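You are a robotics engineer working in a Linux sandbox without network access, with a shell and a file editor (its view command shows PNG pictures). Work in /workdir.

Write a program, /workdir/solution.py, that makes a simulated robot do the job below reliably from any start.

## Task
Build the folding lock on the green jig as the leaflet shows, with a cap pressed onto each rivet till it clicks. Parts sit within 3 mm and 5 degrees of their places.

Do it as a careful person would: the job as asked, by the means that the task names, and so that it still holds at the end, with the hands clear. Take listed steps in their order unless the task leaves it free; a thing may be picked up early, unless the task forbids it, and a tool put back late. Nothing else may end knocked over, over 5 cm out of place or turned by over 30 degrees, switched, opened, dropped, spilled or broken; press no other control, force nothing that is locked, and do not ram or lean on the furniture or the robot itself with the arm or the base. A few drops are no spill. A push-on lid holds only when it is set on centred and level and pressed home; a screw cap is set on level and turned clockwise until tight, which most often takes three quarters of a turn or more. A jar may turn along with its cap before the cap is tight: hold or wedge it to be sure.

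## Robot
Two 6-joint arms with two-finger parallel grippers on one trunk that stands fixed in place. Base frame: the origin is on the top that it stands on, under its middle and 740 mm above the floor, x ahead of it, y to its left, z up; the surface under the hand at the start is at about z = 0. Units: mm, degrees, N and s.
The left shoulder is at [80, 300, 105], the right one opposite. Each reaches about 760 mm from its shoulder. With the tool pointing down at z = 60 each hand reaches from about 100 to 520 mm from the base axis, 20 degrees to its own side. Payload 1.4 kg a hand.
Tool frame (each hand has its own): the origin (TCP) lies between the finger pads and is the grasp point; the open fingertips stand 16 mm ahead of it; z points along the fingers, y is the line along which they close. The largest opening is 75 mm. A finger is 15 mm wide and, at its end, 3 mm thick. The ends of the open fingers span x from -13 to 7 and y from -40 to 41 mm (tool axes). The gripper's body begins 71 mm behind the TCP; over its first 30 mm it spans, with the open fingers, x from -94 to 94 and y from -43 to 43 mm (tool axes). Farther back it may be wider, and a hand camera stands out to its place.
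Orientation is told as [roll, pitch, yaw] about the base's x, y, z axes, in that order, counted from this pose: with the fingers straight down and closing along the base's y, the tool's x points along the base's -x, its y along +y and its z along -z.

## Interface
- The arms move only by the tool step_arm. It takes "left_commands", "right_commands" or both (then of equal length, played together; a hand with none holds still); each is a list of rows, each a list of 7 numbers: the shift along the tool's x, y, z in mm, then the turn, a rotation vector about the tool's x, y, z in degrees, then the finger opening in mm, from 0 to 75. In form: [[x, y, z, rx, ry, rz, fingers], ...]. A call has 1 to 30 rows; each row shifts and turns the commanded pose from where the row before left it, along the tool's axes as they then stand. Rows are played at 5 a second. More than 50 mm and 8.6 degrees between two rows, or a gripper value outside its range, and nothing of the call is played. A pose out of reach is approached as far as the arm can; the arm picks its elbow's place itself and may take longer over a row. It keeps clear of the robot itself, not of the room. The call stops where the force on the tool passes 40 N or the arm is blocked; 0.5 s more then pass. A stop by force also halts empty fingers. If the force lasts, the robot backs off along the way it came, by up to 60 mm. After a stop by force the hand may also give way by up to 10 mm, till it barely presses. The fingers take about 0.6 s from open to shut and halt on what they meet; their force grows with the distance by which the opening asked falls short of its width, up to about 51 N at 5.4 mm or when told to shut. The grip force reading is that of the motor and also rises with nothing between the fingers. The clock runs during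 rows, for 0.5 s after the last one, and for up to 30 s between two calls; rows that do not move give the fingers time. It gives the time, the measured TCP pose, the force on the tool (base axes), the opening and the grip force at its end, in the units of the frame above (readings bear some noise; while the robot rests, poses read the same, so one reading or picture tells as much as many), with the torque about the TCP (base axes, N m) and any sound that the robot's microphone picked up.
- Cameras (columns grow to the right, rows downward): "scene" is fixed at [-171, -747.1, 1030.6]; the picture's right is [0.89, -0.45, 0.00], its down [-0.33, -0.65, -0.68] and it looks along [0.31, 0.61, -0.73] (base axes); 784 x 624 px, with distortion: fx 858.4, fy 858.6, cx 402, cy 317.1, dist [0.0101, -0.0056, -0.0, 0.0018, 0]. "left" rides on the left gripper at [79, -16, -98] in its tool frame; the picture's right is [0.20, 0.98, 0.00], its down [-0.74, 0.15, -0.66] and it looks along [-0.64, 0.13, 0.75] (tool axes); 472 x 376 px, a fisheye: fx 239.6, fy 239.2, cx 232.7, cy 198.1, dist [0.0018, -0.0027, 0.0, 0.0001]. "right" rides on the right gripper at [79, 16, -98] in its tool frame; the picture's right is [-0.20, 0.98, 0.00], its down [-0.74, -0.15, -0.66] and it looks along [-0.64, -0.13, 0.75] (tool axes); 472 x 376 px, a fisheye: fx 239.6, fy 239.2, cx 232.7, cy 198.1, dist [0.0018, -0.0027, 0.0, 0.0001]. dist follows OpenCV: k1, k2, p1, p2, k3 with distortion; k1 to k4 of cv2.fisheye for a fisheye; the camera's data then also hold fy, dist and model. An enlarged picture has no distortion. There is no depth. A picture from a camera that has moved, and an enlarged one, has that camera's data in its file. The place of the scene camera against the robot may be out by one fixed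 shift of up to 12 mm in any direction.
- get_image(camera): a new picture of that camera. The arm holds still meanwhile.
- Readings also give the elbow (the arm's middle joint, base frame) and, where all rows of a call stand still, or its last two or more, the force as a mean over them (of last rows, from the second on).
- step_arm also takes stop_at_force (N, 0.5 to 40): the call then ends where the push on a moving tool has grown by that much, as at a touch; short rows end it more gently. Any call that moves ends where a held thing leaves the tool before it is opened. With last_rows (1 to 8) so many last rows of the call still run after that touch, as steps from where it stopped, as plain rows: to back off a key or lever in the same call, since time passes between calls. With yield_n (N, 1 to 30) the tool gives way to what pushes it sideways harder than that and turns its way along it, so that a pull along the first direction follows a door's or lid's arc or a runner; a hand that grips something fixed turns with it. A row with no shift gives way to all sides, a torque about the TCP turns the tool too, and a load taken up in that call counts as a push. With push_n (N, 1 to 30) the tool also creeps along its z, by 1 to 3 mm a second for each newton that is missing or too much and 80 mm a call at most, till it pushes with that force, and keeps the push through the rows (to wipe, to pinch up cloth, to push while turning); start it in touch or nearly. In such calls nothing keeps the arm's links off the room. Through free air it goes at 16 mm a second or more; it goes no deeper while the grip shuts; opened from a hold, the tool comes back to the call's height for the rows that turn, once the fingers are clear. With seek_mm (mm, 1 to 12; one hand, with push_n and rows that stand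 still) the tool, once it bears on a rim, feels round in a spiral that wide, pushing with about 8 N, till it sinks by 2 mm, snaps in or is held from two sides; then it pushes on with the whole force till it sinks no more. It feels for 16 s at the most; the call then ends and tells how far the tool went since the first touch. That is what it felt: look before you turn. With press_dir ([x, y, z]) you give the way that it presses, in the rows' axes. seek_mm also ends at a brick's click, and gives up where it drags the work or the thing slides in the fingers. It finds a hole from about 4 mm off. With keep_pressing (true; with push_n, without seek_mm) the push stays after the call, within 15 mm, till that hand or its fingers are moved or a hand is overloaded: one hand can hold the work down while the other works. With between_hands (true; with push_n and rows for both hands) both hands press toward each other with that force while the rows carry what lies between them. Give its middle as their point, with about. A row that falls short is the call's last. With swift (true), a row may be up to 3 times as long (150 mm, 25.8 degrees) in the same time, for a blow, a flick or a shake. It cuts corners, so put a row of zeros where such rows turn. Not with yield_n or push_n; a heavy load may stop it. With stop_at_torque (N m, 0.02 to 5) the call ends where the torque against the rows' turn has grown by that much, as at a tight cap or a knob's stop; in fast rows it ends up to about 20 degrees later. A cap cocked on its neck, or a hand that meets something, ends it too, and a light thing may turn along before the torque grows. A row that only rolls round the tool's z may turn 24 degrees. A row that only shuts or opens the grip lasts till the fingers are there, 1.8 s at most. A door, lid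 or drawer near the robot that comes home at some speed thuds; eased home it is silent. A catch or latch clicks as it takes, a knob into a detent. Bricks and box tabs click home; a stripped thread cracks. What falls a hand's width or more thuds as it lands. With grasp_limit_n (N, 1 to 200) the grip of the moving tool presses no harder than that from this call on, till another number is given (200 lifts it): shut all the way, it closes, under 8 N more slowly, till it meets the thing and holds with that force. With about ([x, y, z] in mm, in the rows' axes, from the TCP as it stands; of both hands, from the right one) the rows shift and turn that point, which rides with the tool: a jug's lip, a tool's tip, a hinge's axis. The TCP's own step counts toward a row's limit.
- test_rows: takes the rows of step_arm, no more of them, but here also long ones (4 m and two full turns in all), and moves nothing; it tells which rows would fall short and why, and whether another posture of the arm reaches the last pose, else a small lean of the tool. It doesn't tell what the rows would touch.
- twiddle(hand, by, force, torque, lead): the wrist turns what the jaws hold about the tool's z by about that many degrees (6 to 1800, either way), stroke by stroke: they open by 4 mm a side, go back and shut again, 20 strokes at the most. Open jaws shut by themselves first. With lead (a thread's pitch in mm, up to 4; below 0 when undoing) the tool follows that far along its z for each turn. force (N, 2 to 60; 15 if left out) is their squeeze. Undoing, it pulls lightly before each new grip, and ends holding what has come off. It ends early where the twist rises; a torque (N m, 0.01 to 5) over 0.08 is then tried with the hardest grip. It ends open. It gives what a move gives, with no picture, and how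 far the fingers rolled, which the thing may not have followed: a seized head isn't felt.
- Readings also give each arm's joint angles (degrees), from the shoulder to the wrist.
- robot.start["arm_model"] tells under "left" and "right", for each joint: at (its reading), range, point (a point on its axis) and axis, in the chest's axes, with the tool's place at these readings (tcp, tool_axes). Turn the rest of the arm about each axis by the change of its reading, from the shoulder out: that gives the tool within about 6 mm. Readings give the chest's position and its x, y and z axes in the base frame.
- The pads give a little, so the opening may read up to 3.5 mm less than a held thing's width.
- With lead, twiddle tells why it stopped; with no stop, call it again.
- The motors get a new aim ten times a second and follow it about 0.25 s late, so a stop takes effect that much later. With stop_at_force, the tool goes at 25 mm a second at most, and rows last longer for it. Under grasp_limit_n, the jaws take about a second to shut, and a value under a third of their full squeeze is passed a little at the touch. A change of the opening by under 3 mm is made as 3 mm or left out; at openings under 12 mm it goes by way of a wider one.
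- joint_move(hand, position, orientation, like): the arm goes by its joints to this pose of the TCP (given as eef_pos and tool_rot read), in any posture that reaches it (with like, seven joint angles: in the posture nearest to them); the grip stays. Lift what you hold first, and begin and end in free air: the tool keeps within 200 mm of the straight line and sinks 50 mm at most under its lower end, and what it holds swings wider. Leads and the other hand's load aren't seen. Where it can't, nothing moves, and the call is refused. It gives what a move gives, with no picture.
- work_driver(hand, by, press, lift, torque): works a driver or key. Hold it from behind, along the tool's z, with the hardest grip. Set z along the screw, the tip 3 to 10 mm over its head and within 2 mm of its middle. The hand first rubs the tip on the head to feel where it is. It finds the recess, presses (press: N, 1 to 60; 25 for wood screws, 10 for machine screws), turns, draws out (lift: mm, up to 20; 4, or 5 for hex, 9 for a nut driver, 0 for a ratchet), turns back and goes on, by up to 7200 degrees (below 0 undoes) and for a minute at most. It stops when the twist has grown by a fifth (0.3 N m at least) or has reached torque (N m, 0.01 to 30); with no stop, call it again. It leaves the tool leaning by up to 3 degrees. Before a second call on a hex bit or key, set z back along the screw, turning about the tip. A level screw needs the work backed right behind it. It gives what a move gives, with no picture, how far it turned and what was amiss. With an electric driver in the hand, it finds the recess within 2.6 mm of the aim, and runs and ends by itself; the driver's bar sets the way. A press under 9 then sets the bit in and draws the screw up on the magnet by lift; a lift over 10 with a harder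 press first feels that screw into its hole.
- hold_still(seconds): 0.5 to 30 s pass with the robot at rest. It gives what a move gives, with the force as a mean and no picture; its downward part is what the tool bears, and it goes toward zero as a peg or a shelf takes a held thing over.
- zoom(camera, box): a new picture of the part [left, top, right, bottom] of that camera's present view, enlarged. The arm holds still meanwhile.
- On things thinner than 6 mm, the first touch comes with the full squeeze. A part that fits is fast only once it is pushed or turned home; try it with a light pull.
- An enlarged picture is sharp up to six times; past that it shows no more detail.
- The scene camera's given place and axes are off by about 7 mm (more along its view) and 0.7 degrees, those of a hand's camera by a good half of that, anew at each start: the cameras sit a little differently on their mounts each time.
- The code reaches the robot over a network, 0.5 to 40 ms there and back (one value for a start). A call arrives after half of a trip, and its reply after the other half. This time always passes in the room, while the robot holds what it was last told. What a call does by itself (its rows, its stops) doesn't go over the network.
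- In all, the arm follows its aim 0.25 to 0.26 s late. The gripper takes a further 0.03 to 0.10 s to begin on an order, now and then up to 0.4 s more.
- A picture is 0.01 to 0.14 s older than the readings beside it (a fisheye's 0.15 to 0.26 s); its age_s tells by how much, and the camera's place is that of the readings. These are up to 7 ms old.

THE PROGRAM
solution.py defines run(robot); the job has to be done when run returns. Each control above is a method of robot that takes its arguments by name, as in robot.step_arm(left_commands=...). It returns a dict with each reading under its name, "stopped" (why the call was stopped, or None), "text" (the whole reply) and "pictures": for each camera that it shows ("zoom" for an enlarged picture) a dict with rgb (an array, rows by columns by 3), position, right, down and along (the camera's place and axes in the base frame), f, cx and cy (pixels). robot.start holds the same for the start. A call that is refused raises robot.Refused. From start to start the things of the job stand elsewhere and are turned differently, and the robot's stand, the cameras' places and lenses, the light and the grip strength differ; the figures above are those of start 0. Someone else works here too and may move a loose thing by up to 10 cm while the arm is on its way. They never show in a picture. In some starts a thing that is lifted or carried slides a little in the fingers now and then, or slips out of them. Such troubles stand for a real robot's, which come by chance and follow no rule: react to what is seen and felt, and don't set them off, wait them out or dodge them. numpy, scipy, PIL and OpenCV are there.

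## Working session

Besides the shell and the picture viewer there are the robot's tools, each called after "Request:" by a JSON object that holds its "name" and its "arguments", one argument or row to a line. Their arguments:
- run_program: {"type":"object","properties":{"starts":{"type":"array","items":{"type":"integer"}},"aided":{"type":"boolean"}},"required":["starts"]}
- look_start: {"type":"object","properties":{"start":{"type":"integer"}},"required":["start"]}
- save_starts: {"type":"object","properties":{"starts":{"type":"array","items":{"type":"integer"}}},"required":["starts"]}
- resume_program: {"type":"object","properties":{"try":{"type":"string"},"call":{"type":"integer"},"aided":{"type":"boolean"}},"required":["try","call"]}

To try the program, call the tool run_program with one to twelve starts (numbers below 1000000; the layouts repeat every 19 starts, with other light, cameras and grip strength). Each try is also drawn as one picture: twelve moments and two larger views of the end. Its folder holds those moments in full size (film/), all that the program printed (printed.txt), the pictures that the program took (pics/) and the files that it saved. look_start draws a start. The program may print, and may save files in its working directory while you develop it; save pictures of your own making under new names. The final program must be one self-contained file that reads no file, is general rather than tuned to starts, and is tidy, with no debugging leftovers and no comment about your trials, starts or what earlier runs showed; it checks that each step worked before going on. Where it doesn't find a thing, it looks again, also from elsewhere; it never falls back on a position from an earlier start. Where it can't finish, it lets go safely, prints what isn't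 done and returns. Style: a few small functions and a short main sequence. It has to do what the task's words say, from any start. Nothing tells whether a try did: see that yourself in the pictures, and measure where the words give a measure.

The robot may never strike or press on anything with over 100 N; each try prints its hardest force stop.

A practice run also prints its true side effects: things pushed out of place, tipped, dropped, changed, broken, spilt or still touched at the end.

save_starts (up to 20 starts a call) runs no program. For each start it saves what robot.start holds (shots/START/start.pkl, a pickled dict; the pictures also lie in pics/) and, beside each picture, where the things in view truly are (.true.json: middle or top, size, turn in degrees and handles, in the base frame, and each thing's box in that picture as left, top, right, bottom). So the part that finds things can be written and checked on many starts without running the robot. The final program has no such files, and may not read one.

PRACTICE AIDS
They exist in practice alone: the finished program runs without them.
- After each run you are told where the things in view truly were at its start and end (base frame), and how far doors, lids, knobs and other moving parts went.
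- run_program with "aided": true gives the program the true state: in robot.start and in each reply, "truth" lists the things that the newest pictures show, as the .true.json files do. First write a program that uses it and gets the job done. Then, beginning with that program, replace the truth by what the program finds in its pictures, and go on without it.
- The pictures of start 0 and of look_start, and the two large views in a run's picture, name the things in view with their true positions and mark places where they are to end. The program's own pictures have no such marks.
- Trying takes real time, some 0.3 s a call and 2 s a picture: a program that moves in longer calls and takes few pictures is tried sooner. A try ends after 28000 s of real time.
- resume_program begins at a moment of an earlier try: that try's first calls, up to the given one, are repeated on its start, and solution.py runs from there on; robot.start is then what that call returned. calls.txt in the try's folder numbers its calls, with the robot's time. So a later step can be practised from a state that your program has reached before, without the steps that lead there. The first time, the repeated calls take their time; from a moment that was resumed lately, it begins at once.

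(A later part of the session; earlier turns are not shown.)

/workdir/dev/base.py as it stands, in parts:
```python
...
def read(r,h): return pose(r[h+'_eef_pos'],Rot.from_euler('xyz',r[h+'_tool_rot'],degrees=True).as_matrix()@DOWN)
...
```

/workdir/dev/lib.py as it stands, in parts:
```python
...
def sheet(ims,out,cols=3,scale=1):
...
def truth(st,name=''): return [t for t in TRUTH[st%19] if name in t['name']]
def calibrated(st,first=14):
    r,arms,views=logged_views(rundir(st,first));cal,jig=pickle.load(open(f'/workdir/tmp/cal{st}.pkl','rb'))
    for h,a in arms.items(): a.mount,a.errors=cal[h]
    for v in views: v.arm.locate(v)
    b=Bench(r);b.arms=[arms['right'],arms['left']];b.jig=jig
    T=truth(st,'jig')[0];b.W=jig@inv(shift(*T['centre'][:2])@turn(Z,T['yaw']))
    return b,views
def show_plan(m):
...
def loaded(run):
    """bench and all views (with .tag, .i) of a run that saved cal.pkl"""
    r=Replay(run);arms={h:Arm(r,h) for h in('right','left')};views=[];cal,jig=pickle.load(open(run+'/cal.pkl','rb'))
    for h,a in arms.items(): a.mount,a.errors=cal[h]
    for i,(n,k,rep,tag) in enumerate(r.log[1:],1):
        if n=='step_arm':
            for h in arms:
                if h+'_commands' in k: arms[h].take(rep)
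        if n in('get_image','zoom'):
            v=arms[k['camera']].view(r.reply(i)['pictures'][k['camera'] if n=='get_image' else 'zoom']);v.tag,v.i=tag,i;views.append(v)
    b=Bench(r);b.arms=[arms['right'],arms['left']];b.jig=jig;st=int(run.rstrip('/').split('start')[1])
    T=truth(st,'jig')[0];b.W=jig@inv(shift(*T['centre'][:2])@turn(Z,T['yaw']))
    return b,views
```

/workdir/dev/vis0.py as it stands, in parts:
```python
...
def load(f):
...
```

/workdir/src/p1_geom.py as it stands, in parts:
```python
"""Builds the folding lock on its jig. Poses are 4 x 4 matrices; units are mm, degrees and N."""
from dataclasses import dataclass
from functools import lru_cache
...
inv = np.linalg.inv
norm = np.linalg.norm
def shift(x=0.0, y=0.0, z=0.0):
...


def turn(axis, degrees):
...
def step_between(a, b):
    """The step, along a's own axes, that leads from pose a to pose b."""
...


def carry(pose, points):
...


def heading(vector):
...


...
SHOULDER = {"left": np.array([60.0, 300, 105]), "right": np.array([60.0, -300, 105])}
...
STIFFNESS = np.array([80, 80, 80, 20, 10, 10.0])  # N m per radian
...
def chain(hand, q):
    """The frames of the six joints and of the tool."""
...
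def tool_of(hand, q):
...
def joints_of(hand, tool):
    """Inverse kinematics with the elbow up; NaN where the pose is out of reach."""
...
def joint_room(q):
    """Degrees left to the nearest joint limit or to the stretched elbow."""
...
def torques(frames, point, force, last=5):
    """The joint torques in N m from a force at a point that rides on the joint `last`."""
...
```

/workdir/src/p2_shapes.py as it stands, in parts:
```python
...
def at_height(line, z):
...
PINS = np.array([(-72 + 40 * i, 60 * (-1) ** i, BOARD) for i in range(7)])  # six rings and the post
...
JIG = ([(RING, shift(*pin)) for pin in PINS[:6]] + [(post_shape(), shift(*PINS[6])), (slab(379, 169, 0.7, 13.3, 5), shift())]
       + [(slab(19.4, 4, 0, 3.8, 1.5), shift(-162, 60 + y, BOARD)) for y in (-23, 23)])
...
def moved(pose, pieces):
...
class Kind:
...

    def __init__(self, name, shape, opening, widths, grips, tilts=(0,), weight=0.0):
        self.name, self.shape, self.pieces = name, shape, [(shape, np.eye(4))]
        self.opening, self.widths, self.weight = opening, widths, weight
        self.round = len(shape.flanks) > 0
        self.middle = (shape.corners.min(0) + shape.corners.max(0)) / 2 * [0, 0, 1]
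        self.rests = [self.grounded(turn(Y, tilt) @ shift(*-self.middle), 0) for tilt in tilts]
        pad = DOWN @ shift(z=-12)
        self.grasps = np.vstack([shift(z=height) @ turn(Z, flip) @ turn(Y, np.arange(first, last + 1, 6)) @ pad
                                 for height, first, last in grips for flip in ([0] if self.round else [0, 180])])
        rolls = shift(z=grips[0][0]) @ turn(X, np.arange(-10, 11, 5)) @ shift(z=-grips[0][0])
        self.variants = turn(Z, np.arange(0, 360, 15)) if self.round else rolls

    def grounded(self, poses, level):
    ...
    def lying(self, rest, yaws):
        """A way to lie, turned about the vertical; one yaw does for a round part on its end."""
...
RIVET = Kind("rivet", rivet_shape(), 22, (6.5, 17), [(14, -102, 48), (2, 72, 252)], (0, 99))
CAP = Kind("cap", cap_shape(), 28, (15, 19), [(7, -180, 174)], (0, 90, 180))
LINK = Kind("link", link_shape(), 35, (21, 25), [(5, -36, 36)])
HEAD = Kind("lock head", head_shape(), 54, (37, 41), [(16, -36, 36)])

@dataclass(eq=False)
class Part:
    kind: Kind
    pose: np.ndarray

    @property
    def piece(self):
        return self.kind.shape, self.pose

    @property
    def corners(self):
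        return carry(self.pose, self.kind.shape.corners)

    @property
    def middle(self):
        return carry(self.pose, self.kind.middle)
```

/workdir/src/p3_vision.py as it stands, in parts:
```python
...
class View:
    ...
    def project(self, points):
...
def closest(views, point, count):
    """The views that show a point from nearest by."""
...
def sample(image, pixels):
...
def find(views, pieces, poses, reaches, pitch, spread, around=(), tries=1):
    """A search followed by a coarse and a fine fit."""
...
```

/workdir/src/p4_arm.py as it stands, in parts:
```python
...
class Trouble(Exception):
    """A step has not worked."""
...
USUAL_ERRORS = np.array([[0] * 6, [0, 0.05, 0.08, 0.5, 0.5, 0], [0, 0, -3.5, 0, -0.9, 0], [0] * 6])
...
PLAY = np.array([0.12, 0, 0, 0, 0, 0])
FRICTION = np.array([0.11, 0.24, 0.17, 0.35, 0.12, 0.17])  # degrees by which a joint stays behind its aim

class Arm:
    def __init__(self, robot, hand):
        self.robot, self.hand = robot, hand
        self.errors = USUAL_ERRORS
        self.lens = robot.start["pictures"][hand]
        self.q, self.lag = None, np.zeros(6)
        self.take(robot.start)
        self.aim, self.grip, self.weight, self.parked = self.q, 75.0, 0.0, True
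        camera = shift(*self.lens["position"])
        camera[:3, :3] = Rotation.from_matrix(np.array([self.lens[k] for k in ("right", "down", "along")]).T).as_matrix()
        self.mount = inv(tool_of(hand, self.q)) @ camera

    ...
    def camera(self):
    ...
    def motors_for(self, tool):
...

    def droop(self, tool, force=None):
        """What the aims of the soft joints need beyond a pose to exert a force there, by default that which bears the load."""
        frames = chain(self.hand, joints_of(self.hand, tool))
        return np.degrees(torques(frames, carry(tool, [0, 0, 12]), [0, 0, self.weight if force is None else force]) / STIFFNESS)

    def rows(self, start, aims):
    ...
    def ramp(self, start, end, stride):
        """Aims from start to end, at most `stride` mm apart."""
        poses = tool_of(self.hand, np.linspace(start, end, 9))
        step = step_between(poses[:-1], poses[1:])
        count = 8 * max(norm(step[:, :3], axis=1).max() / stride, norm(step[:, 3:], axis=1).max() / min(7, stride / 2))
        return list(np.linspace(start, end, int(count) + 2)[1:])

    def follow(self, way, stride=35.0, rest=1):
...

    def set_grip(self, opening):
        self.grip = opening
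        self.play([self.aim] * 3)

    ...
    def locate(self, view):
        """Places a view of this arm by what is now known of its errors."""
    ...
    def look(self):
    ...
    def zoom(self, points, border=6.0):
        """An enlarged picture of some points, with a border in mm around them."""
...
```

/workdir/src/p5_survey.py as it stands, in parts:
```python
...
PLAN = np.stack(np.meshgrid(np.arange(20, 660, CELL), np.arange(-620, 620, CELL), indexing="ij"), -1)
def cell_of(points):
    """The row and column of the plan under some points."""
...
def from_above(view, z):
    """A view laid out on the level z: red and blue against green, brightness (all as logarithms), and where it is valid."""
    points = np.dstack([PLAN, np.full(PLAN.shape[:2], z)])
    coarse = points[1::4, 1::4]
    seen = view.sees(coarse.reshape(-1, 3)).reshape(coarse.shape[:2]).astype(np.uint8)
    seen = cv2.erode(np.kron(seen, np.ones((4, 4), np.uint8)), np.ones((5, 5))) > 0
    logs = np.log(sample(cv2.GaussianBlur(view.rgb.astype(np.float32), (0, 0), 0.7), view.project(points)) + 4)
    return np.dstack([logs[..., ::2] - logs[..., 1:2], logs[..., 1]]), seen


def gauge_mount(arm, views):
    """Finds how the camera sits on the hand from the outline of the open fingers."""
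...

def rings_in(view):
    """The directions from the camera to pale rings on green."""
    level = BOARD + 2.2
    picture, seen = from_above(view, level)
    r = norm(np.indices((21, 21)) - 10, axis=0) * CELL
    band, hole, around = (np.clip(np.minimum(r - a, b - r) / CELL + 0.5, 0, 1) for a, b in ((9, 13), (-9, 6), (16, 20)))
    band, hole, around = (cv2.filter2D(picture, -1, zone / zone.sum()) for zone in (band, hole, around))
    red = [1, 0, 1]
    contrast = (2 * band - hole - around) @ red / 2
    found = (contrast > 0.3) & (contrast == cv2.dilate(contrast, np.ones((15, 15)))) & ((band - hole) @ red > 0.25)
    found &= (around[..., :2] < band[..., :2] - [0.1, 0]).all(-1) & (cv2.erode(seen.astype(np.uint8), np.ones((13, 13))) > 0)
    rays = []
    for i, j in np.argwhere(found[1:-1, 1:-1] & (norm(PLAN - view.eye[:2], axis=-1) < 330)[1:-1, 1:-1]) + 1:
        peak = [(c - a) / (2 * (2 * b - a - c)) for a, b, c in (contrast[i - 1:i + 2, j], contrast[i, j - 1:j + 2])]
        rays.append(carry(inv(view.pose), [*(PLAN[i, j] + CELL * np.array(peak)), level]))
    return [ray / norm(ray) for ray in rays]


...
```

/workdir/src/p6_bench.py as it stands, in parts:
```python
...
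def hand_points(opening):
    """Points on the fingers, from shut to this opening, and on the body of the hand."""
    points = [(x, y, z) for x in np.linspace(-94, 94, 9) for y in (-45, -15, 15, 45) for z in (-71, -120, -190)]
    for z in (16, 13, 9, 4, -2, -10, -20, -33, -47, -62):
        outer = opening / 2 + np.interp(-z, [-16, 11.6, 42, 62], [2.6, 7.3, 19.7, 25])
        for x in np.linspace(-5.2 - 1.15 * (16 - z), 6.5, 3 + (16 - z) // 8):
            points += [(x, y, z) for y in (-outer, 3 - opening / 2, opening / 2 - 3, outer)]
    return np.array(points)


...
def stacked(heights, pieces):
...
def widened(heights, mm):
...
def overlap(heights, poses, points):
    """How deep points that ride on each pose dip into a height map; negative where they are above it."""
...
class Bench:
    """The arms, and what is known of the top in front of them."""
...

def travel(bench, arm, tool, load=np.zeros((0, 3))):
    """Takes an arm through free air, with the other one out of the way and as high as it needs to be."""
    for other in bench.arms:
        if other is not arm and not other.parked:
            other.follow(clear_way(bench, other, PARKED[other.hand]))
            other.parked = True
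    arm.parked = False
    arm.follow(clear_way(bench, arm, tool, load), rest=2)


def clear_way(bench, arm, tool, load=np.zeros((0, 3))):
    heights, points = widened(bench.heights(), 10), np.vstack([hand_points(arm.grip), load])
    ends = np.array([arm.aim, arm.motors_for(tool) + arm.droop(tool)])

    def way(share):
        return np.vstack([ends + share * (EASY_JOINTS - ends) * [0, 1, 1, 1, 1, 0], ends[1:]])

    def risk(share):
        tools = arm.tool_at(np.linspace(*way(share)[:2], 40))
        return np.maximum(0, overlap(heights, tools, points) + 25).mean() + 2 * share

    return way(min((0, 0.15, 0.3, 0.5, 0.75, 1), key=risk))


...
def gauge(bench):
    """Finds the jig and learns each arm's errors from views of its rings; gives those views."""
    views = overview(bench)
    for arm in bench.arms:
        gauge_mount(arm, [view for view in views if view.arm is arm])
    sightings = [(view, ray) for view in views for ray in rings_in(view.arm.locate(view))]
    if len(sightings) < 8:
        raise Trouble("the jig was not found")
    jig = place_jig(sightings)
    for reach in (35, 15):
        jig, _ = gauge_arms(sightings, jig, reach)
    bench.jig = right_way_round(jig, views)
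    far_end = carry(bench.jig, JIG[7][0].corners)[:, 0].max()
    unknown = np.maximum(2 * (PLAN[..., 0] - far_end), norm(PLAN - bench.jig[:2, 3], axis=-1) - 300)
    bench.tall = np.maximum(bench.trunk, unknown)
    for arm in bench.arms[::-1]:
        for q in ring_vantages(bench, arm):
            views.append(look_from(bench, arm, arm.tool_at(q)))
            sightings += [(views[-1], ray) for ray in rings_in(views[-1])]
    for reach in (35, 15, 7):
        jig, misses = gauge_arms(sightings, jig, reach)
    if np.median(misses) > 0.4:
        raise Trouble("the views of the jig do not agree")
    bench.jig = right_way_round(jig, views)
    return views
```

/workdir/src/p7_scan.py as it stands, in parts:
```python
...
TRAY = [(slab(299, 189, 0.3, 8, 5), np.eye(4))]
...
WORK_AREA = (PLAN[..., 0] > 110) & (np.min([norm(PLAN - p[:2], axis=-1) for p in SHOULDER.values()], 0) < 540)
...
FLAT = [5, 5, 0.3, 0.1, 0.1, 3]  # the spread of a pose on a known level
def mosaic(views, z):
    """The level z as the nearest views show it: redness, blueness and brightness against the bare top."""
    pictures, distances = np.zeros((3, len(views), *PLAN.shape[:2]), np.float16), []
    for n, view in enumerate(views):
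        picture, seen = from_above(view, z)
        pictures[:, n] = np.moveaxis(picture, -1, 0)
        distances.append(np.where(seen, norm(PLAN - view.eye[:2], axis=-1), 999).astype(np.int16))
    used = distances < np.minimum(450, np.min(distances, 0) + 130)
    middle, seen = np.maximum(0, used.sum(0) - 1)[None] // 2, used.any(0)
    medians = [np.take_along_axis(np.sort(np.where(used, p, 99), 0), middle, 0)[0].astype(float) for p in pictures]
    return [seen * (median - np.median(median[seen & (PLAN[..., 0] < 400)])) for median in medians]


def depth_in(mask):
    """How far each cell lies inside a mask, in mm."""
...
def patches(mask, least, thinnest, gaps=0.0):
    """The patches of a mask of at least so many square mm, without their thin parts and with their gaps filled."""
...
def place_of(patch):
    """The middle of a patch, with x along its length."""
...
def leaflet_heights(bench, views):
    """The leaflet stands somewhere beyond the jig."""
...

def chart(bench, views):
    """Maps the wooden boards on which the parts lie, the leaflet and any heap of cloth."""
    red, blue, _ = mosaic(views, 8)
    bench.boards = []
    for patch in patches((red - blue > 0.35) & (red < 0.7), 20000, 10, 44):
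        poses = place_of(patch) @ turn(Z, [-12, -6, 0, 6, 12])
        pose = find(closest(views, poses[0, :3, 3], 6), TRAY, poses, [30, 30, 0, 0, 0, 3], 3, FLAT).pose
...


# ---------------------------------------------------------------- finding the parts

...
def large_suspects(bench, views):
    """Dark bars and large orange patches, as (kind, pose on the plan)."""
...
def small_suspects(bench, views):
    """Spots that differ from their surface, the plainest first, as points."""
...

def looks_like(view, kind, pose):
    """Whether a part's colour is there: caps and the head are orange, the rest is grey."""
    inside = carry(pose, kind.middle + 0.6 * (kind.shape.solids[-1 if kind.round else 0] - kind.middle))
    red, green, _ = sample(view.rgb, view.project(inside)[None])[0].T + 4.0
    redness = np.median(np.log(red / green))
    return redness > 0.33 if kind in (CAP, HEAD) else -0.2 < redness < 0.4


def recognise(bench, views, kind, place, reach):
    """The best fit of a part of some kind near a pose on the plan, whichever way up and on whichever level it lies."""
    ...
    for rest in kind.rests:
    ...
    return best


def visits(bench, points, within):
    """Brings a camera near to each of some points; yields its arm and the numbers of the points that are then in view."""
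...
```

```bash
cd /workdir; cp -r src tmp/src_v1; python3 - <<'E'
import re
def sub(f,a,b,n=1):
    s=open(f).read();assert a in s,(f,a);open(f,'w').write(s.replace(a,b,n))
f='src/p2_shapes.py'
sub(f,"tilts=(0,), weight=0.0):","tilts=(0,)):")
sub(f,"self.opening, self.widths, self.weight = opening, widths, weight","self.opening, self.widths = opening, widths")
sub(f,"""        rolls = shift(z=grips[0][0]) @ turn(X, np.arange(-10, 11, 5)) @ shift(z=-grips[0][0])
        self.variants = turn(Z, np.arange(0, 360, 15)) if self.round else rolls
""","""        self.spins = turn(Z, np.arange(0, 360, 15 if self.round else 360))
""")
s=open(f).read().rstrip()+'''


@dataclass(eq=False)
class Slot(Part):
    """A part in its place on the jig."""
    name: str
    entry: float  # how far above that place it first meets its ring or its rivet


def link_slot(a):
    """From pin a to the next one, with the square end toward the lock head; every second link lies on top."""
    height = 3.5 + 7 * (a % 2)
    pose = shift(*(PINS[a] + PINS[a + 1]) / 2 + [0, 0, height]) @ turn(Z, heading(PINS[a] - PINS[a + 1]))
    return Slot(LINK, pose, f"link {a + 1}", 25 - height)


SLOTS = ([Slot(RIVET, shift(*PINS[a]), f"rivet {a + 1}", 2.7) for a in range(6)]
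         + [link_slot(a) for a in (0, 2, 4, 1, 3, 5)]
         + [Slot(HEAD, shift(*PINS[0] - [60, 0, 0]), "lock head", 14.5)]
         + [Slot(CAP, shift(*PINS[a] + [0, 0, 17.5]), f"cap {a + 1}", 7.5) for a in range(6)])


'''
open(f,'w').write(s)

f='src/p4_arm.py'
sub(f,"FRICTION = np.array([0.11, 0.24, 0.17, 0.35, 0.12, 0.17])  # degrees by which a joint stays behind its aim",
 "RUN_UP = np.array([0.5, 0.8, 0.8, 1.2, 0.8, 0.8])  # degrees that take a joint through its friction")
sub(f,"self.aim, self.grip, self.weight, self.parked = self.q, 75.0, 0.0, True",
 "self.aim, self.trail, self.grip, self.parked = self.q, np.zeros(6), 75.0, True\n        self.load = None  # the part in the fingers, in the tool's frame")
sub(f,'''    def droop(self, tool, force=None):
        """What the aims of the soft joints need beyond a pose to exert a force there, by default that which bears the load."""
        frames = chain(self.hand, joints_of(self.hand, tool))
        return np.degrees(torques(frames, carry(tool, [0, 0, 12]), [0, 0, self.weight if force is None else force]) / STIFFNESS)
''','''    def strain(self, force):
        """How far the aims of the soft joints have to lead for the fingers to exert a force."""
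        frames = chain(self.hand, self.q)
        return np.degrees(torques(frames, carry(frames[-1], [0, 0, 12]), force) / STIFFNESS)
''')
sub(f,'''    def set_grip(self''','''    def arrive(self, way, stride=35.0):
        """Follows a way through free air and notes how far the joints stay behind their aims."""
        self.follow(way, stride, rest=2)
        self.trail = self.aim - self.q - self.lag

    def approach(self, tool, tolerance):
        """Comes down to a pose in free air, each joint always from the same side, until it is met."""
        goal = self.motors_for(tool)
        stroke = self.motors_for(shift(z=10) @ tool) - goal
        stroke = np.where(stroke < -0.1, -1, 1) * np.maximum(abs(stroke), RUN_UP)
        for _ in range(4):
            self.arrive([goal + self.trail + stroke, goal + self.trail], 8)
            if norm(step_between(tool, self.tool)) < tolerance:
                break

    def glide(self, tool, stride=8.0):
        """Goes straight to a pose nearby; it may touch something on the way."""
        self.follow([self.motors_for(tool) + self.trail], stride)

    def set_grip(self''')
sub(f,'''        poses = tool_of(self.hand, np.linspace(start, end, 9))
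''','''        if np.isnan(end).any():
            raise Trouble("a place is out of reach")
        poses = tool_of(self.hand, np.linspace(start, end, 9))
''')
f='src/p6_bench.py'
sub(f,'''    for z in (16, 13''','''    points += [(110, y, -98) for y in (-16, 16)]
    for z in (16, 13''')
sub(f,"and on the body of the hand.","and on the body of the hand and its camera.")
sub(f,'''def travel(bench, arm, tool, load=np.zeros((0, 3))):''','''def travel(bench, arm, tool):''')
sub(f,"arm.follow(clear_way(bench, arm, tool, load), rest=2)","arm.arrive(clear_way(bench, arm, tool))")
sub(f,'''def clear_way(bench, arm, tool, load=np.zeros((0, 3))):
    heights, points = widened(bench.heights(), 10), np.vstack([hand_points(arm.grip), load])
    ends = np.array([arm.aim, arm.motors_for(tool) + arm.droop(tool)])
''','''def clear_way(bench, arm, tool):
    heights, points = widened(bench.heights(), 10), hand_points(max(arm.grip, arm.opening))
    if arm.load:
        points = np.vstack([points, arm.load.corners[::5]])
    ends = np.array([arm.aim, arm.motors_for(tool)])
''')
f='src/p7_scan.py'
s=open(f).read()
a=s.index('def chart(');b=s.index('# ---------------------------------------------------------------- finding the parts')
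s=s[:a]+'''def map_tall_things(bench, views):
    """The leaflet and any heap of cloth."""
    red = mosaic(views, 8)[0]
    bench.tall = np.maximum(bench.trunk, leaflet_heights(bench, views))
    for patch in patches((red < -0.3) & (bench.tall == 0) & (widened(stacked(0, moved(bench.jig, JIG)), 20) == 0), 2500, 8, 30):
        bench.tall = np.maximum(bench.tall, patch * np.minimum(130, 40 + 2 * depth_in(patch)))


def map_boards(bench, views):
    """The wooden boards on which the parts lie."""
    red, blue, _ = mosaic(views, 8)
    bench.boards = []
    for patch in patches((red - blue > 0.35) & (red < 0.7), 20000, 10, 44):
        poses = place_of(patch) @ turn(Z, [-12, -6, 0, 6, 12])
        pose = find(closest(views, poses[0, :3, 3], 6), TRAY, poses, [30, 30, 0, 0, 0, 3], 3, FLAT).pose
        bench.boards.append((TRAY[0][0], shift(*pose[:2, 3], 1) @ turn(Z, heading(pose[:3, 0]))))


'''+s[b:]
a=s.index('def looks_like(');b=s.index('def recognise(')
s=s[:a]+'''def looks_like(view, kind, pose):
    """Whether a part's colour is there: caps and the head are orange, the rest is grey."""
    inside = carry(pose, kind.middle + 0.8 * (kind.shape.corners - kind.middle))
    red, _, blue = sample(view.rgb, view.project(inside)[None])[0].T + 4.0
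    return kind is LINK or (np.percentile(np.log(red / blue), 85) > 0.6) == (kind is not RIVET)


'''+s[b:]
s=s.rstrip()+'''


def missing(bench, kind):
    known = bench.built + bench.loose + [arm.load for arm in bench.arms if arm.load]
    return sum(slot.kind is kind for slot in SLOTS) - sum(part.kind is kind for part in known)


def admit(bench, kind, fit):
    """Adds a part to the loose ones if the fit is fair and no known part is in its place."""
    part = Part(kind, fit.pose)
    others = bench.loose + [Part(slot.kind, bench.jig @ slot.pose) for slot in bench.built]
    taken = stacked(0, [other.piece for other in others])
    if fit.match > 0.29 and missing(bench, kind) > 0 and not (taken[cell_of(part.middle)] > part.middle[2]):
        bench.loose.append(part)


def scan(bench):
    """Looks the top over, from new places each time, for all parts that are not yet built in."""
    area = WORK_AREA & (bench.tall == 0)
    views = [arm.look() for arm, _ in visits(bench, at_height(PLAN[::20, ::20][area[::20, ::20]], 10), 170)]
    bench.loose = []
    map_boards(bench, views)
    fits = [(kind, recognise(bench, closest(views, carry(place, [0, 0, 20]), 3), kind, place, 20))
            for kind, place in large_suspects(bench, views) if missing(bench, kind) > 0 and area[cell_of(place[:3, 3])]]
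    for kind, fit in sorted(fits, key=lambda f: -f[1].match):
        admit(bench, kind, fit)
    spots, doubtful = small_suspects(bench, views), []
    spots = spots[area[cell_of(spots)]][:30]
    while len(spots) and (wanted := missing(bench, RIVET) + missing(bench, CAP)) > 0:
        batch, spots = spots[:wanted + 2], spots[wanted + 2:]
        for arm, numbers in visits(bench, batch, 120):
            for spot in batch[numbers]:
                view = arm.zoom(spot[None], 26)
                kind, fit = max(((k, recognise(bench, [view], k, shift(*spot[:2]), 15)) for k in (RIVET, CAP)), key=lambda f: f[1].match)
                if fit.match > 0.4:
                    admit(bench, kind, fit)
                else:
                    doubtful.append((kind, fit))
    for kind, fit in sorted(doubtful, key=lambda f: -f[1].match):
        admit(bench, kind, fit)


'''
open(f,'w').write(s)
E
cat > src/p8_plan.py <<'E'
# ---------------------------------------------------------------- choosing grasps and places to change hands

HOVER = 45.0  # mm above a grasp or a place from which the hand comes down
HOP = 2.0  # the cost of setting a part down and picking it up again
LEANS = np.arange(-18, 19, 6)  # a part that is let go leaning by so much falls onto its face


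def efforts(arm, heights, kind, poses, grasps, give):
    """For each pose of a part and each grasp: how awkward it is for an arm, and the tool's pose, up to `give` mm higher."""
    tools = poses.astype(np.float32)[:, None, None] @ (kind.spins @ grasps[:, None]).astype(np.float32)
    costs = np.full(tools.shape[:3], np.inf)
    points, maps = hand_points(kind.opening), [widened(heights, margin) for margin in (2, 7)]
    upright = np.argwhere((tools[..., 2, 2] < -np.cos(np.radians(48))) & (abs(tools[..., 2, 1]) < 0.55))
    for some in np.array_split(upright, 1 + len(upright) // 1500):
        some = tuple(some.T)
        room = np.minimum(*(joint_room(arm.motors_for(shift(z=z) @ tools[some])) for z in (0, HOVER)))
        some, room = tuple(index[room > 3] for index in some), room[room > 3]
        rise, squeeze = (np.maximum(0, overlap(m, tools[some], points) + 1.3) for m in maps)
        pitch, roll = np.degrees(np.arcsin(tools[some][:, 2, :2].T))
        costs[some] = (((pitch - 5) / 28) ** 2 + (roll / 15) ** 2 + 3 * np.exp((4 - room) / 4)
                       + (rise / 3) ** 2 + np.minimum(squeeze - rise, 5) / 2.5 + np.where(rise > give, np.inf, 0))
        tools[(*some, 2, 3)] += rise
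    best = costs.argmin(2)[..., None]
    return np.take_along_axis(costs, best, 2)[..., 0], np.take_along_axis(tools, best[..., None, None], 2)[:, :, 0]


def resting_places(bench, kind):
    """Poses in which a part could lie on the bare top between the arms."""
    spots = PLAN[::5, ::5].reshape(-1, 2)
    spots = spots[np.max([norm(spots - p[:2], axis=1) for p in SHOULDER.values()], 0) < 470]
    ways = np.vstack([kind.lying(rest, np.arange(0, 360, 30)) for rest in kind.rests])
    places = shift(*bench.random.permutation(spots[spots[:, 0] > 90]).T)[:, None] @ ways
    free = overlap(widened(bench.heights(), 14), places.reshape(-1, 4, 4), kind.shape.corners[::9]).reshape(-1, len(ways)) < 0.5
    chosen = np.flatnonzero(free.any(1))[:20]
    return places[chosen][free[chosen]]


class Plan:
    """What it costs to bring a part into a slot from anywhere, by setting it down on the way as often as need be."""

    def __init__(self, bench, slot):
        self.bench, self.slot, self.kind = bench, slot, slot.kind
        self.places, grasps = resting_places(bench, slot.kind), slot.kind.grasps
        apart = step_between(*(np.stack(np.broadcast_arrays(grasps[:, None], grasps)).reshape(2, -1, 4, 4)))
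        lean = norm(apart[:, 3:], axis=1).reshape(len(grasps), -1)
        leaning = np.where((lean < 1 + self.kind.round * LEANS.max()) & (norm(apart[:, :3], axis=1) < 5).reshape(lean.shape), (lean / 18) ** 2, np.inf)
        there = np.array([efforts(arm, bench.heights(), self.kind, self.places, grasps, 3.5)[0] for arm in bench.arms])
        direct = np.array([self.fitting(arm, grasps)[0] for arm in bench.arms])
        self.held = direct
        for _ in range(4):
            self.lying = HOP + (there + self.held[:, None]).min((0, 2))
            via = (there + self.lying[:, None]).min(1, initial=np.inf)
            self.held = np.minimum(direct, (via[:, None] + leaning).min(2))

    def fitting(self, arm, grasps):
        costs, tools = efforts(arm, self.bench.heights(), self.kind, (self.bench.jig @ self.slot.pose)[None], grasps, 0.5)
        return 2 * costs[0] + arm.mishaps[self.slot], tools[0]

    def picking(self, part):
        """The least cost for a loose part, with the arm and the pose of its tool."""
        options = []
        for arm, held in zip(self.bench.arms, self.held):
            costs, tools = efforts(arm, self.bench.heights(part), self.kind, part.pose[None], self.kind.grasps, 3.5)
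            costs = costs[0] + held + arm.mishaps[part] * self.bench.random.uniform(0, 2, len(held))
            options.append((costs.min(), arm, tools[0, costs.argmin()]))
        return min(options, key=lambda option: option[0])

    def releasing(self, arm):
        """For the part in a hand: the tool's pose at which to let go, and how the part then lies, or None in its slot."""
        grasp, middle = inv(arm.load.pose), shift(*self.kind.middle)
        leans = LEANS if self.kind.round else np.zeros(1)
        costs, tools = efforts(arm, self.bench.heights(), self.kind, self.places, middle @ turn(Y, leans) @ inv(middle) @ grasp, 6)
        costs += (leans / 18) ** 2 + self.lying[:, None]
        direct, tool = self.fitting(arm, grasp[None])
        if direct[0] < costs.min(initial=np.inf):
            return tool[0], None
        if np.isinf(costs).all():
            raise Trouble(f"there is no place for the {self.kind.name}")
        place, lean = np.unravel_index(costs.argmin(), costs.shape)
        return tools[place, lean], self.places[place]


E
python3 - <<'E'
def sub(f,a,b,n=1):
    s=open(f).read();assert a in s,(f,a);open(f,'w').write(s.replace(a,b,n))
sub('/workdir/src/p1_geom.py','from dataclasses','from collections import Counter\nfrom dataclasses')
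sub('/workdir/src/p4_arm.py',"        self.load = None  # the part in the fingers, in the tool's frame","        self.load = None  # the part in the fingers, in the tool's frame\n        self.mishaps = Counter()  # by part or slot")
E
cat > dev/s19.py <<'E'
exec(open('dev/lib.py').read())
# boards from area views only, and planner dry run
for st in map(int,sys.argv[1:]):
    b,views=loaded(f'runs/015_start{st}');G=views[:34];V=[v for v in views if v.tag=='area']
    map_tall_things(b,G);map_boards(b,G);A=[(p[0,3],p[1,3],heading(p[:3,0])%180) for _,p in b.boards]
    map_boards(b,V);B=[(p[0,3],p[1,3],heading(p[:3,0])%180) for _,p in b.boards];print(st,np.ravel(A),np.ravel(B))
    for k,p in large_suspects(b,V): admit(b,k,recognise(b,closest(V,p[:3,3]+[0,0,20],3),k,p,20))
    for v in views:
        if isinstance(v.tag,tuple):
            k,f=max(((k,recognise(b,[v],k,v.tag[1],15)) for k in(RIVET,CAP)),key=lambda f:f[1].match);admit(b,k,f)
    print([missing(b,k) for k in(RIVET,LINK,HEAD,CAP)])
    pickle.dump(dict(loose=[(p.kind.name,p.pose) for p in b.loose],boards=[p for _,p in b.boards],tall=b.tall),open(f'tmp/world{st}.pkl','wb'))
E
export OMP_NUM_THREADS=1 OPENBLAS_NUM_THREADS=1; python3 dev/s19.py 39 40 44 > tmp/a.txt 2>&1 & python3 dev/s19.py 47 49 54 > tmp/b.txt 2>&1; wait; cat tmp/a.txt tmp/b.txt
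```

```text
39 [ 347.79 -263.97  178.69  360.15  379.9   179.72] [ 347.31 -264.6   178.52  360.67  380.5   179.69]
[0, 0, 0, 0]
40 [ 321.89  440.57    0.83  332.49 -200.92    0.86] [ 323.05  440.68    0.93  331.43 -200.23    0.96]
[1, 0, 0, 0]
44 [ 373.7  -169.85  177.45  399.29  470.71  177.75] [402.34 471.83 178.32]
[2, 0, 0, 0]
47 [ 369.68  392.27    1.35  385.11 -247.66    1.47] [ 369.95  392.57    1.37  385.25 -247.92    1.14]
[3, 0, 0, 0]
49 [ 316.21  339.76    0.41  321.33 -300.7     0.49] [ 315.43  339.52    0.6   321.24 -301.18    0.6 ]
[4, 0, 0, 0]
54 [ 377.73 -356.62  179.69  381.49  283.93  179.76] [ 376.43 -355.79  179.58  382.27  283.87  179.68]
[2, 0, 0, 0]
```

```bash
cd /workdir; cat > dev/s20.py <<'E'
exec(open('dev/lib.py').read())
ims=[]
for st in (44,49):
    b,views=loaded(f'runs/015_start{st}');G=views[:34];V=[v for v in views if v.tag=='area']
    for vs in (G,V):
        red,blue,br=mosaic(vs,8);ims.append(show_plan(np.dstack([red,blue,br]))[60:,:]);m=(red-blue>.35)&(red<.7)
        ims.append(np.dstack([m[::-1,::-1]*255]*3).astype(np.uint8)[60:])
    if st==49:
        map_tall_things(b,G);map_boards(b,G)
        for v in views:
            if isinstance(v.tag,tuple):
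                fs=[recognise(b,[v],k,v.tag[1],15) for k in(RIVET,CAP)];print(v.tag[0],carry(inv(b.W),v.tag[1][:3,3])[:2],[round(f.match,2) for f in fs])
        print([t['centre'] for t in truth(st,'steel')])
sheet(ims[:4],'tmp/o.png',2)
E
python3 dev/s20.py
```

```text
cap [ 301.93 -308.55] [0.0, np.float64(0.91)]
cap [ 290.7  -212.46] [0.0, np.float64(0.91)]
cap [ 249.5  -362.14] [0.0, np.float64(0.81)]
cap [ 338.66 -216.84] [0.0, np.float64(0.92)]
rivet [ 424.63 -221.53] [np.float64(0.77), 0.0]
rivet [ 327.83 -320.76] [np.float64(0.79), 0.0]
cap [ 395.02 -423.3 ] [0.0, np.float64(0.74)]
rivet [ 395.62 -597.31] [0.0, 0.0]
cap [ 211.18 -401.83] [0.0, np.float64(0.82)]
rivet [444.53 266.33] [0.0, 0.0]
rivet [394.53 266.73] [0.0, 0.0]
rivet [445.65 406.32] [0.0, 0.0]
rivet [397.55 394.71] [np.float64(0.21), 0.0]
rivet [297.55 395.5 ] [0.0, 0.0]
rivet [300.53 267.48] [0.0, 0.0]
rivet [347.55 395.1 ] [np.float64(0.22), 0.0]
rivet [ 424.63 -221.53] [np.float64(0.78), np.float64(0.43)]
rivet [ 327.83 -320.76] [np.float64(0.79), 0.0]
rivet [ 395.62 -597.31] [np.float64(0.21), 0.0]
rivet [444.53 266.33] [0.0, 0.0]
rivet [394.53 266.73] [0.0, 0.0]
rivet [347.55 395.1 ] [np.float64(0.27), 0.0]
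rivet [445.65 406.32] [np.float64(0.21), 0.0]
rivet [297.55 395.5 ] [np.float64(0.27), 0.0]
rivet [300.53 267.48] [0.0, 0.0]
rivet [397.55 394.71] [np.float64(0.23), 0.0]
[[426.0, -223.0, 22.0], [292.0, -341.0, 22.0], [330.0, -322.0, 22.0], [291.0, -257.0, 22.0], [202.0, -359.0, 22.0], [209.0, -231.0, 22.0]]
```

View /workdir/tmp/o.png

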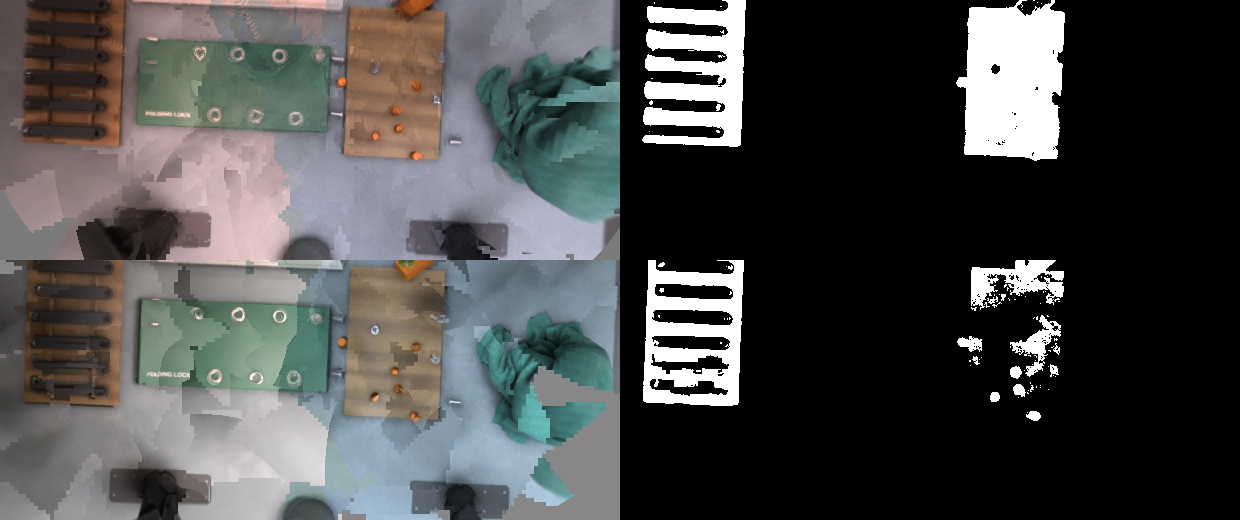

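```bash
cd /workdir; python3 - <<'E'
def sub(f,a,b,n=1):
    s=open(f).read();assert a in s,(f,a);open(f,'w').write(s.replace(a,b,n))
sub('src/p4_arm.py',"        self.errors = USUAL_ERRORS\n","        self.errors, self.tint = USUAL_ERRORS, np.zeros(2)\n")
sub('src/p5_survey.py',"logs[..., ::2] - logs[..., 1:2], logs","logs[..., ::2] - logs[..., 1:2] - view.arm.tint, logs")
sub('src/p5_survey.py','''def rings_in(''','''def gauge_tint(arm, views):
    """Takes the commonest colour of the top as this camera's grey."""
    colours = np.vstack([picture[seen & (PLAN[..., 0] < 400), :2] for picture, seen in (from_above(view, 0) for view in views)])
    usual = np.median(colours, 0)
    for radius in (0.2, 0.15, 0.1, 0.1):
        usual = np.median(colours[norm(colours - usual, axis=1) < radius], 0)
    arm.tint = arm.tint + usual


def rings_in(''')
sub('src/p6_bench.py','''        gauge_mount(arm, [view for view in views if view.arm is arm])
''','''        own = [view for view in views if view.arm is arm]
        gauge_mount(arm, own)
        gauge_tint(arm, own)
''')
sub('src/p7_scan.py','''    medians = [np.take_along_axis(np.sort(np.where(used, p, 99), 0), middle, 0)[0].astype(float) for p in pictures]
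    return [seen * (median - np.median(median[seen & (PLAN[..., 0] < 400)])) for median in medians]
''','''    red, blue, bright = (np.take_along_axis(np.sort(np.where(used, p, 99), 0), middle, 0)[0].astype(float) for p in pictures)
    return seen * red, seen * blue, seen * (bright - np.median(bright[seen & (PLAN[..., 0] < 400)]))
''')
sub('dev/lib.py',"    b=Bench(r);b.arms=[arms['right'],arms['left']];b.jig=jig;st=","    for a in arms.values(): gauge_tint(a,[v for v in views[:14] if v.arm is a])\n    b=Bench(r);b.arms=[arms['right'],arms['left']];b.jig=jig;st=")
sub('dev/lib.py',"    for v in views: v.arm.locate(v)\n","    for v in views: v.arm.locate(v)\n    for a in arms.values(): gauge_tint(a,[v for v in views[:14] if v.arm is a])\n")
E
cat > dev/s20.py <<'E'
exec(open('dev/lib.py').read())
ims=[]
for st in map(int,sys.argv[1:]):
    if st>37: b,views=loaded(f'runs/015_start{st}')
    else: b,views=calibrated(st)
    G=views[:34];V=[v for v in views[34:] if v.tag=='area'] or G
    map_tall_things(b,G);out=[]
    for vs in (G,V):
        map_boards(b,vs);red,blue,br=mosaic(vs,8)
        for _,p in b.boards:
            m=stacked(0,[(_,p)])>0;out+=['%.0f,%.0f,%.1f [%.2f %.2f]'%(p[0,3],p[1,3],heading(p[:3,0])%180,*np.percentile((red-blue)[m],[45,80]))]
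    bare=(b.heights()==0)&WORK_AREA
    S=large_suspects(b,V)
    print(st,[a.tint for a in b.arms],*out,'bare',np.percentile((red-blue)[bare],[50,90,97]),'cloth',(b.tall[PLAN[...,1]<-330]>0).sum(),sum(k is LINK for k,p in S),sum(k is HEAD for k,p in S))
E
export OMP_NUM_THREADS=1 OPENBLAS_NUM_THREADS=1; python3 dev/s20.py 39 40 44 20 21 22 23 > tmp/a.txt 2>&1 & python3 dev/s20.py 47 49 54 25 26 32 36 > tmp/b.txt 2>&1; wait; cat tmp/a.txt tmp/b.txt
```

```text
39 [array([-0.05, -0.01]), array([-0.04, -0.03])] 348,-264,178.7 [0.61 0.73] 360,380,179.7 [0.44 0.69] 347,-265,178.5 [0.54 0.62] 361,380,179.7 [0.43 0.59] bare [0.03 0.06 0.09] cloth 10295 7 1
40 [array([-0.05, -0.03]), array([-0.08,  0.01])] 322,441,0.8 [0.45 0.69] 332,-201,0.9 [0.59 0.68] 323,441,0.9 [0.39 0.55] 331,-200,1.0 [0.50 0.57] bare [0.01 0.05 0.07] cloth 15376 6 1
44 [array([-0.18,  0.07]), array([-0.02, -0.03])] 374,-170,177.5 [0.63 0.72] 399,471,177.8 [0.44 0.70] 373,-170,177.5 [0.55 0.61] 402,472,178.3 [0.44 0.62] bare [0.01 0.03 0.1 ] cloth 17853 8 1
20 [array([0., 0.]), array([-0.03, -0.01])] 347,-264,178.6 [0.61 0.71] 360,380,179.7 [0.42 0.67] 347,-264,178.6 [0.61 0.71] 360,380,179.7 [0.42 0.67] bare [0.02 0.05 0.1 ] cloth 10183 6 1
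21 [array([-0.04, -0.04]), array([-0.  , -0.06])] 323,441,0.9 [0.49 0.71] 333,-199,0.8 [0.60 0.71] 323,441,0.9 [0.49 0.71] 333,-199,0.8 [0.60 0.71] bare [0.03 0.06 0.09] cloth 15424 6 1
22 [array([-0.04, -0.03]), array([-0.03, -0.02])] 319,340,1.1 [0.40 0.64] 333,-300,1.1 [0.59 0.72] 319,340,1.1 [0.40 0.64] 333,-300,1.1 [0.59 0.72] bare [0.02 0.06 0.09] cloth 7500 6 1
23 [array([ 0.03, -0.09]), array([-0.01, -0.07])] 322,-309,179.1 [0.58 0.71] 331,331,179.1 [0.42 0.65] 322,-309,179.1 [0.58 0.71] 331,331,179.1 [0.42 0.65] bare [0.02 0.07 0.11] cloth 7124 7 1
47 [array([-0.06,  0.04]), array([-0.04,  0.02])] 370,392,1.4 [0.40 0.67] 385,-248,1.5 [0.61 0.69] 370,393,1.4 [0.35 0.52] 385,-248,1.1 [0.53 0.62] bare [0.01 0.04 0.07] cloth 10889 7 1
49 [array([-0.06, -0.  ]), array([-0.07, -0.01])] 316,340,0.4 [0.41 0.63] 321,-301,0.5 [0.57 0.69] 315,340,0.6 [0.38 0.54] 321,-301,0.6 [0.53 0.59] bare [0.01 0.05 0.09] cloth 7587 6 1
54 [array([-0.07, -0.  ]), array([-0.01, -0.03])] 378,-357,179.7 [0.61 0.72] 381,284,179.8 [0.41 0.65] 376,-356,179.6 [0.53 0.63] 382,284,179.7 [0.36 0.51] bare [0.02 0.05 0.08] cloth 4380 7 1
25 [array([-0.1 , -0.03]), array([-0.12,  0.02])] 374,-169,177.8 [0.61 0.70] 401,471,177.6 [0.41 0.68] 374,-169,177.8 [0.61 0.70] 401,471,177.6 [0.41 0.68] bare [0.01 0.06 0.15] cloth 17062 5 1
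26 [array([-0.08,  0.01]), array([-0.05,  0.  ])] 355,-377,3.2 [0.60 0.70] 374,279,179.3 [0.40 0.64] 355,-377,3.2 [0.60 0.70] 374,279,179.3 [0.40 0.64] bare [0.01 0.04 0.07] cloth 4042 6 1
32 [array([-0.02, -0.09]), array([ 0.04, -0.1 ])] 367,-254,0.3 [0.61 0.71] 364,386,0.2 [0.43 0.70] 367,-254,0.3 [0.61 0.71] 364,386,0.2 [0.43 0.70] bare [0.   0.02 0.03] cloth 10782 6 1
36 [array([-0.03, -0.03]), array([-0.02, -0.02])] 323,-263,1.9 [0.57 0.70] 321,386,0.5 [0.44 0.67] 323,-263,1.9 [0.57 0.70] 321,386,0.5 [0.44 0.67] bare [0.02 0.05 0.09] cloth 10849 6 1
```

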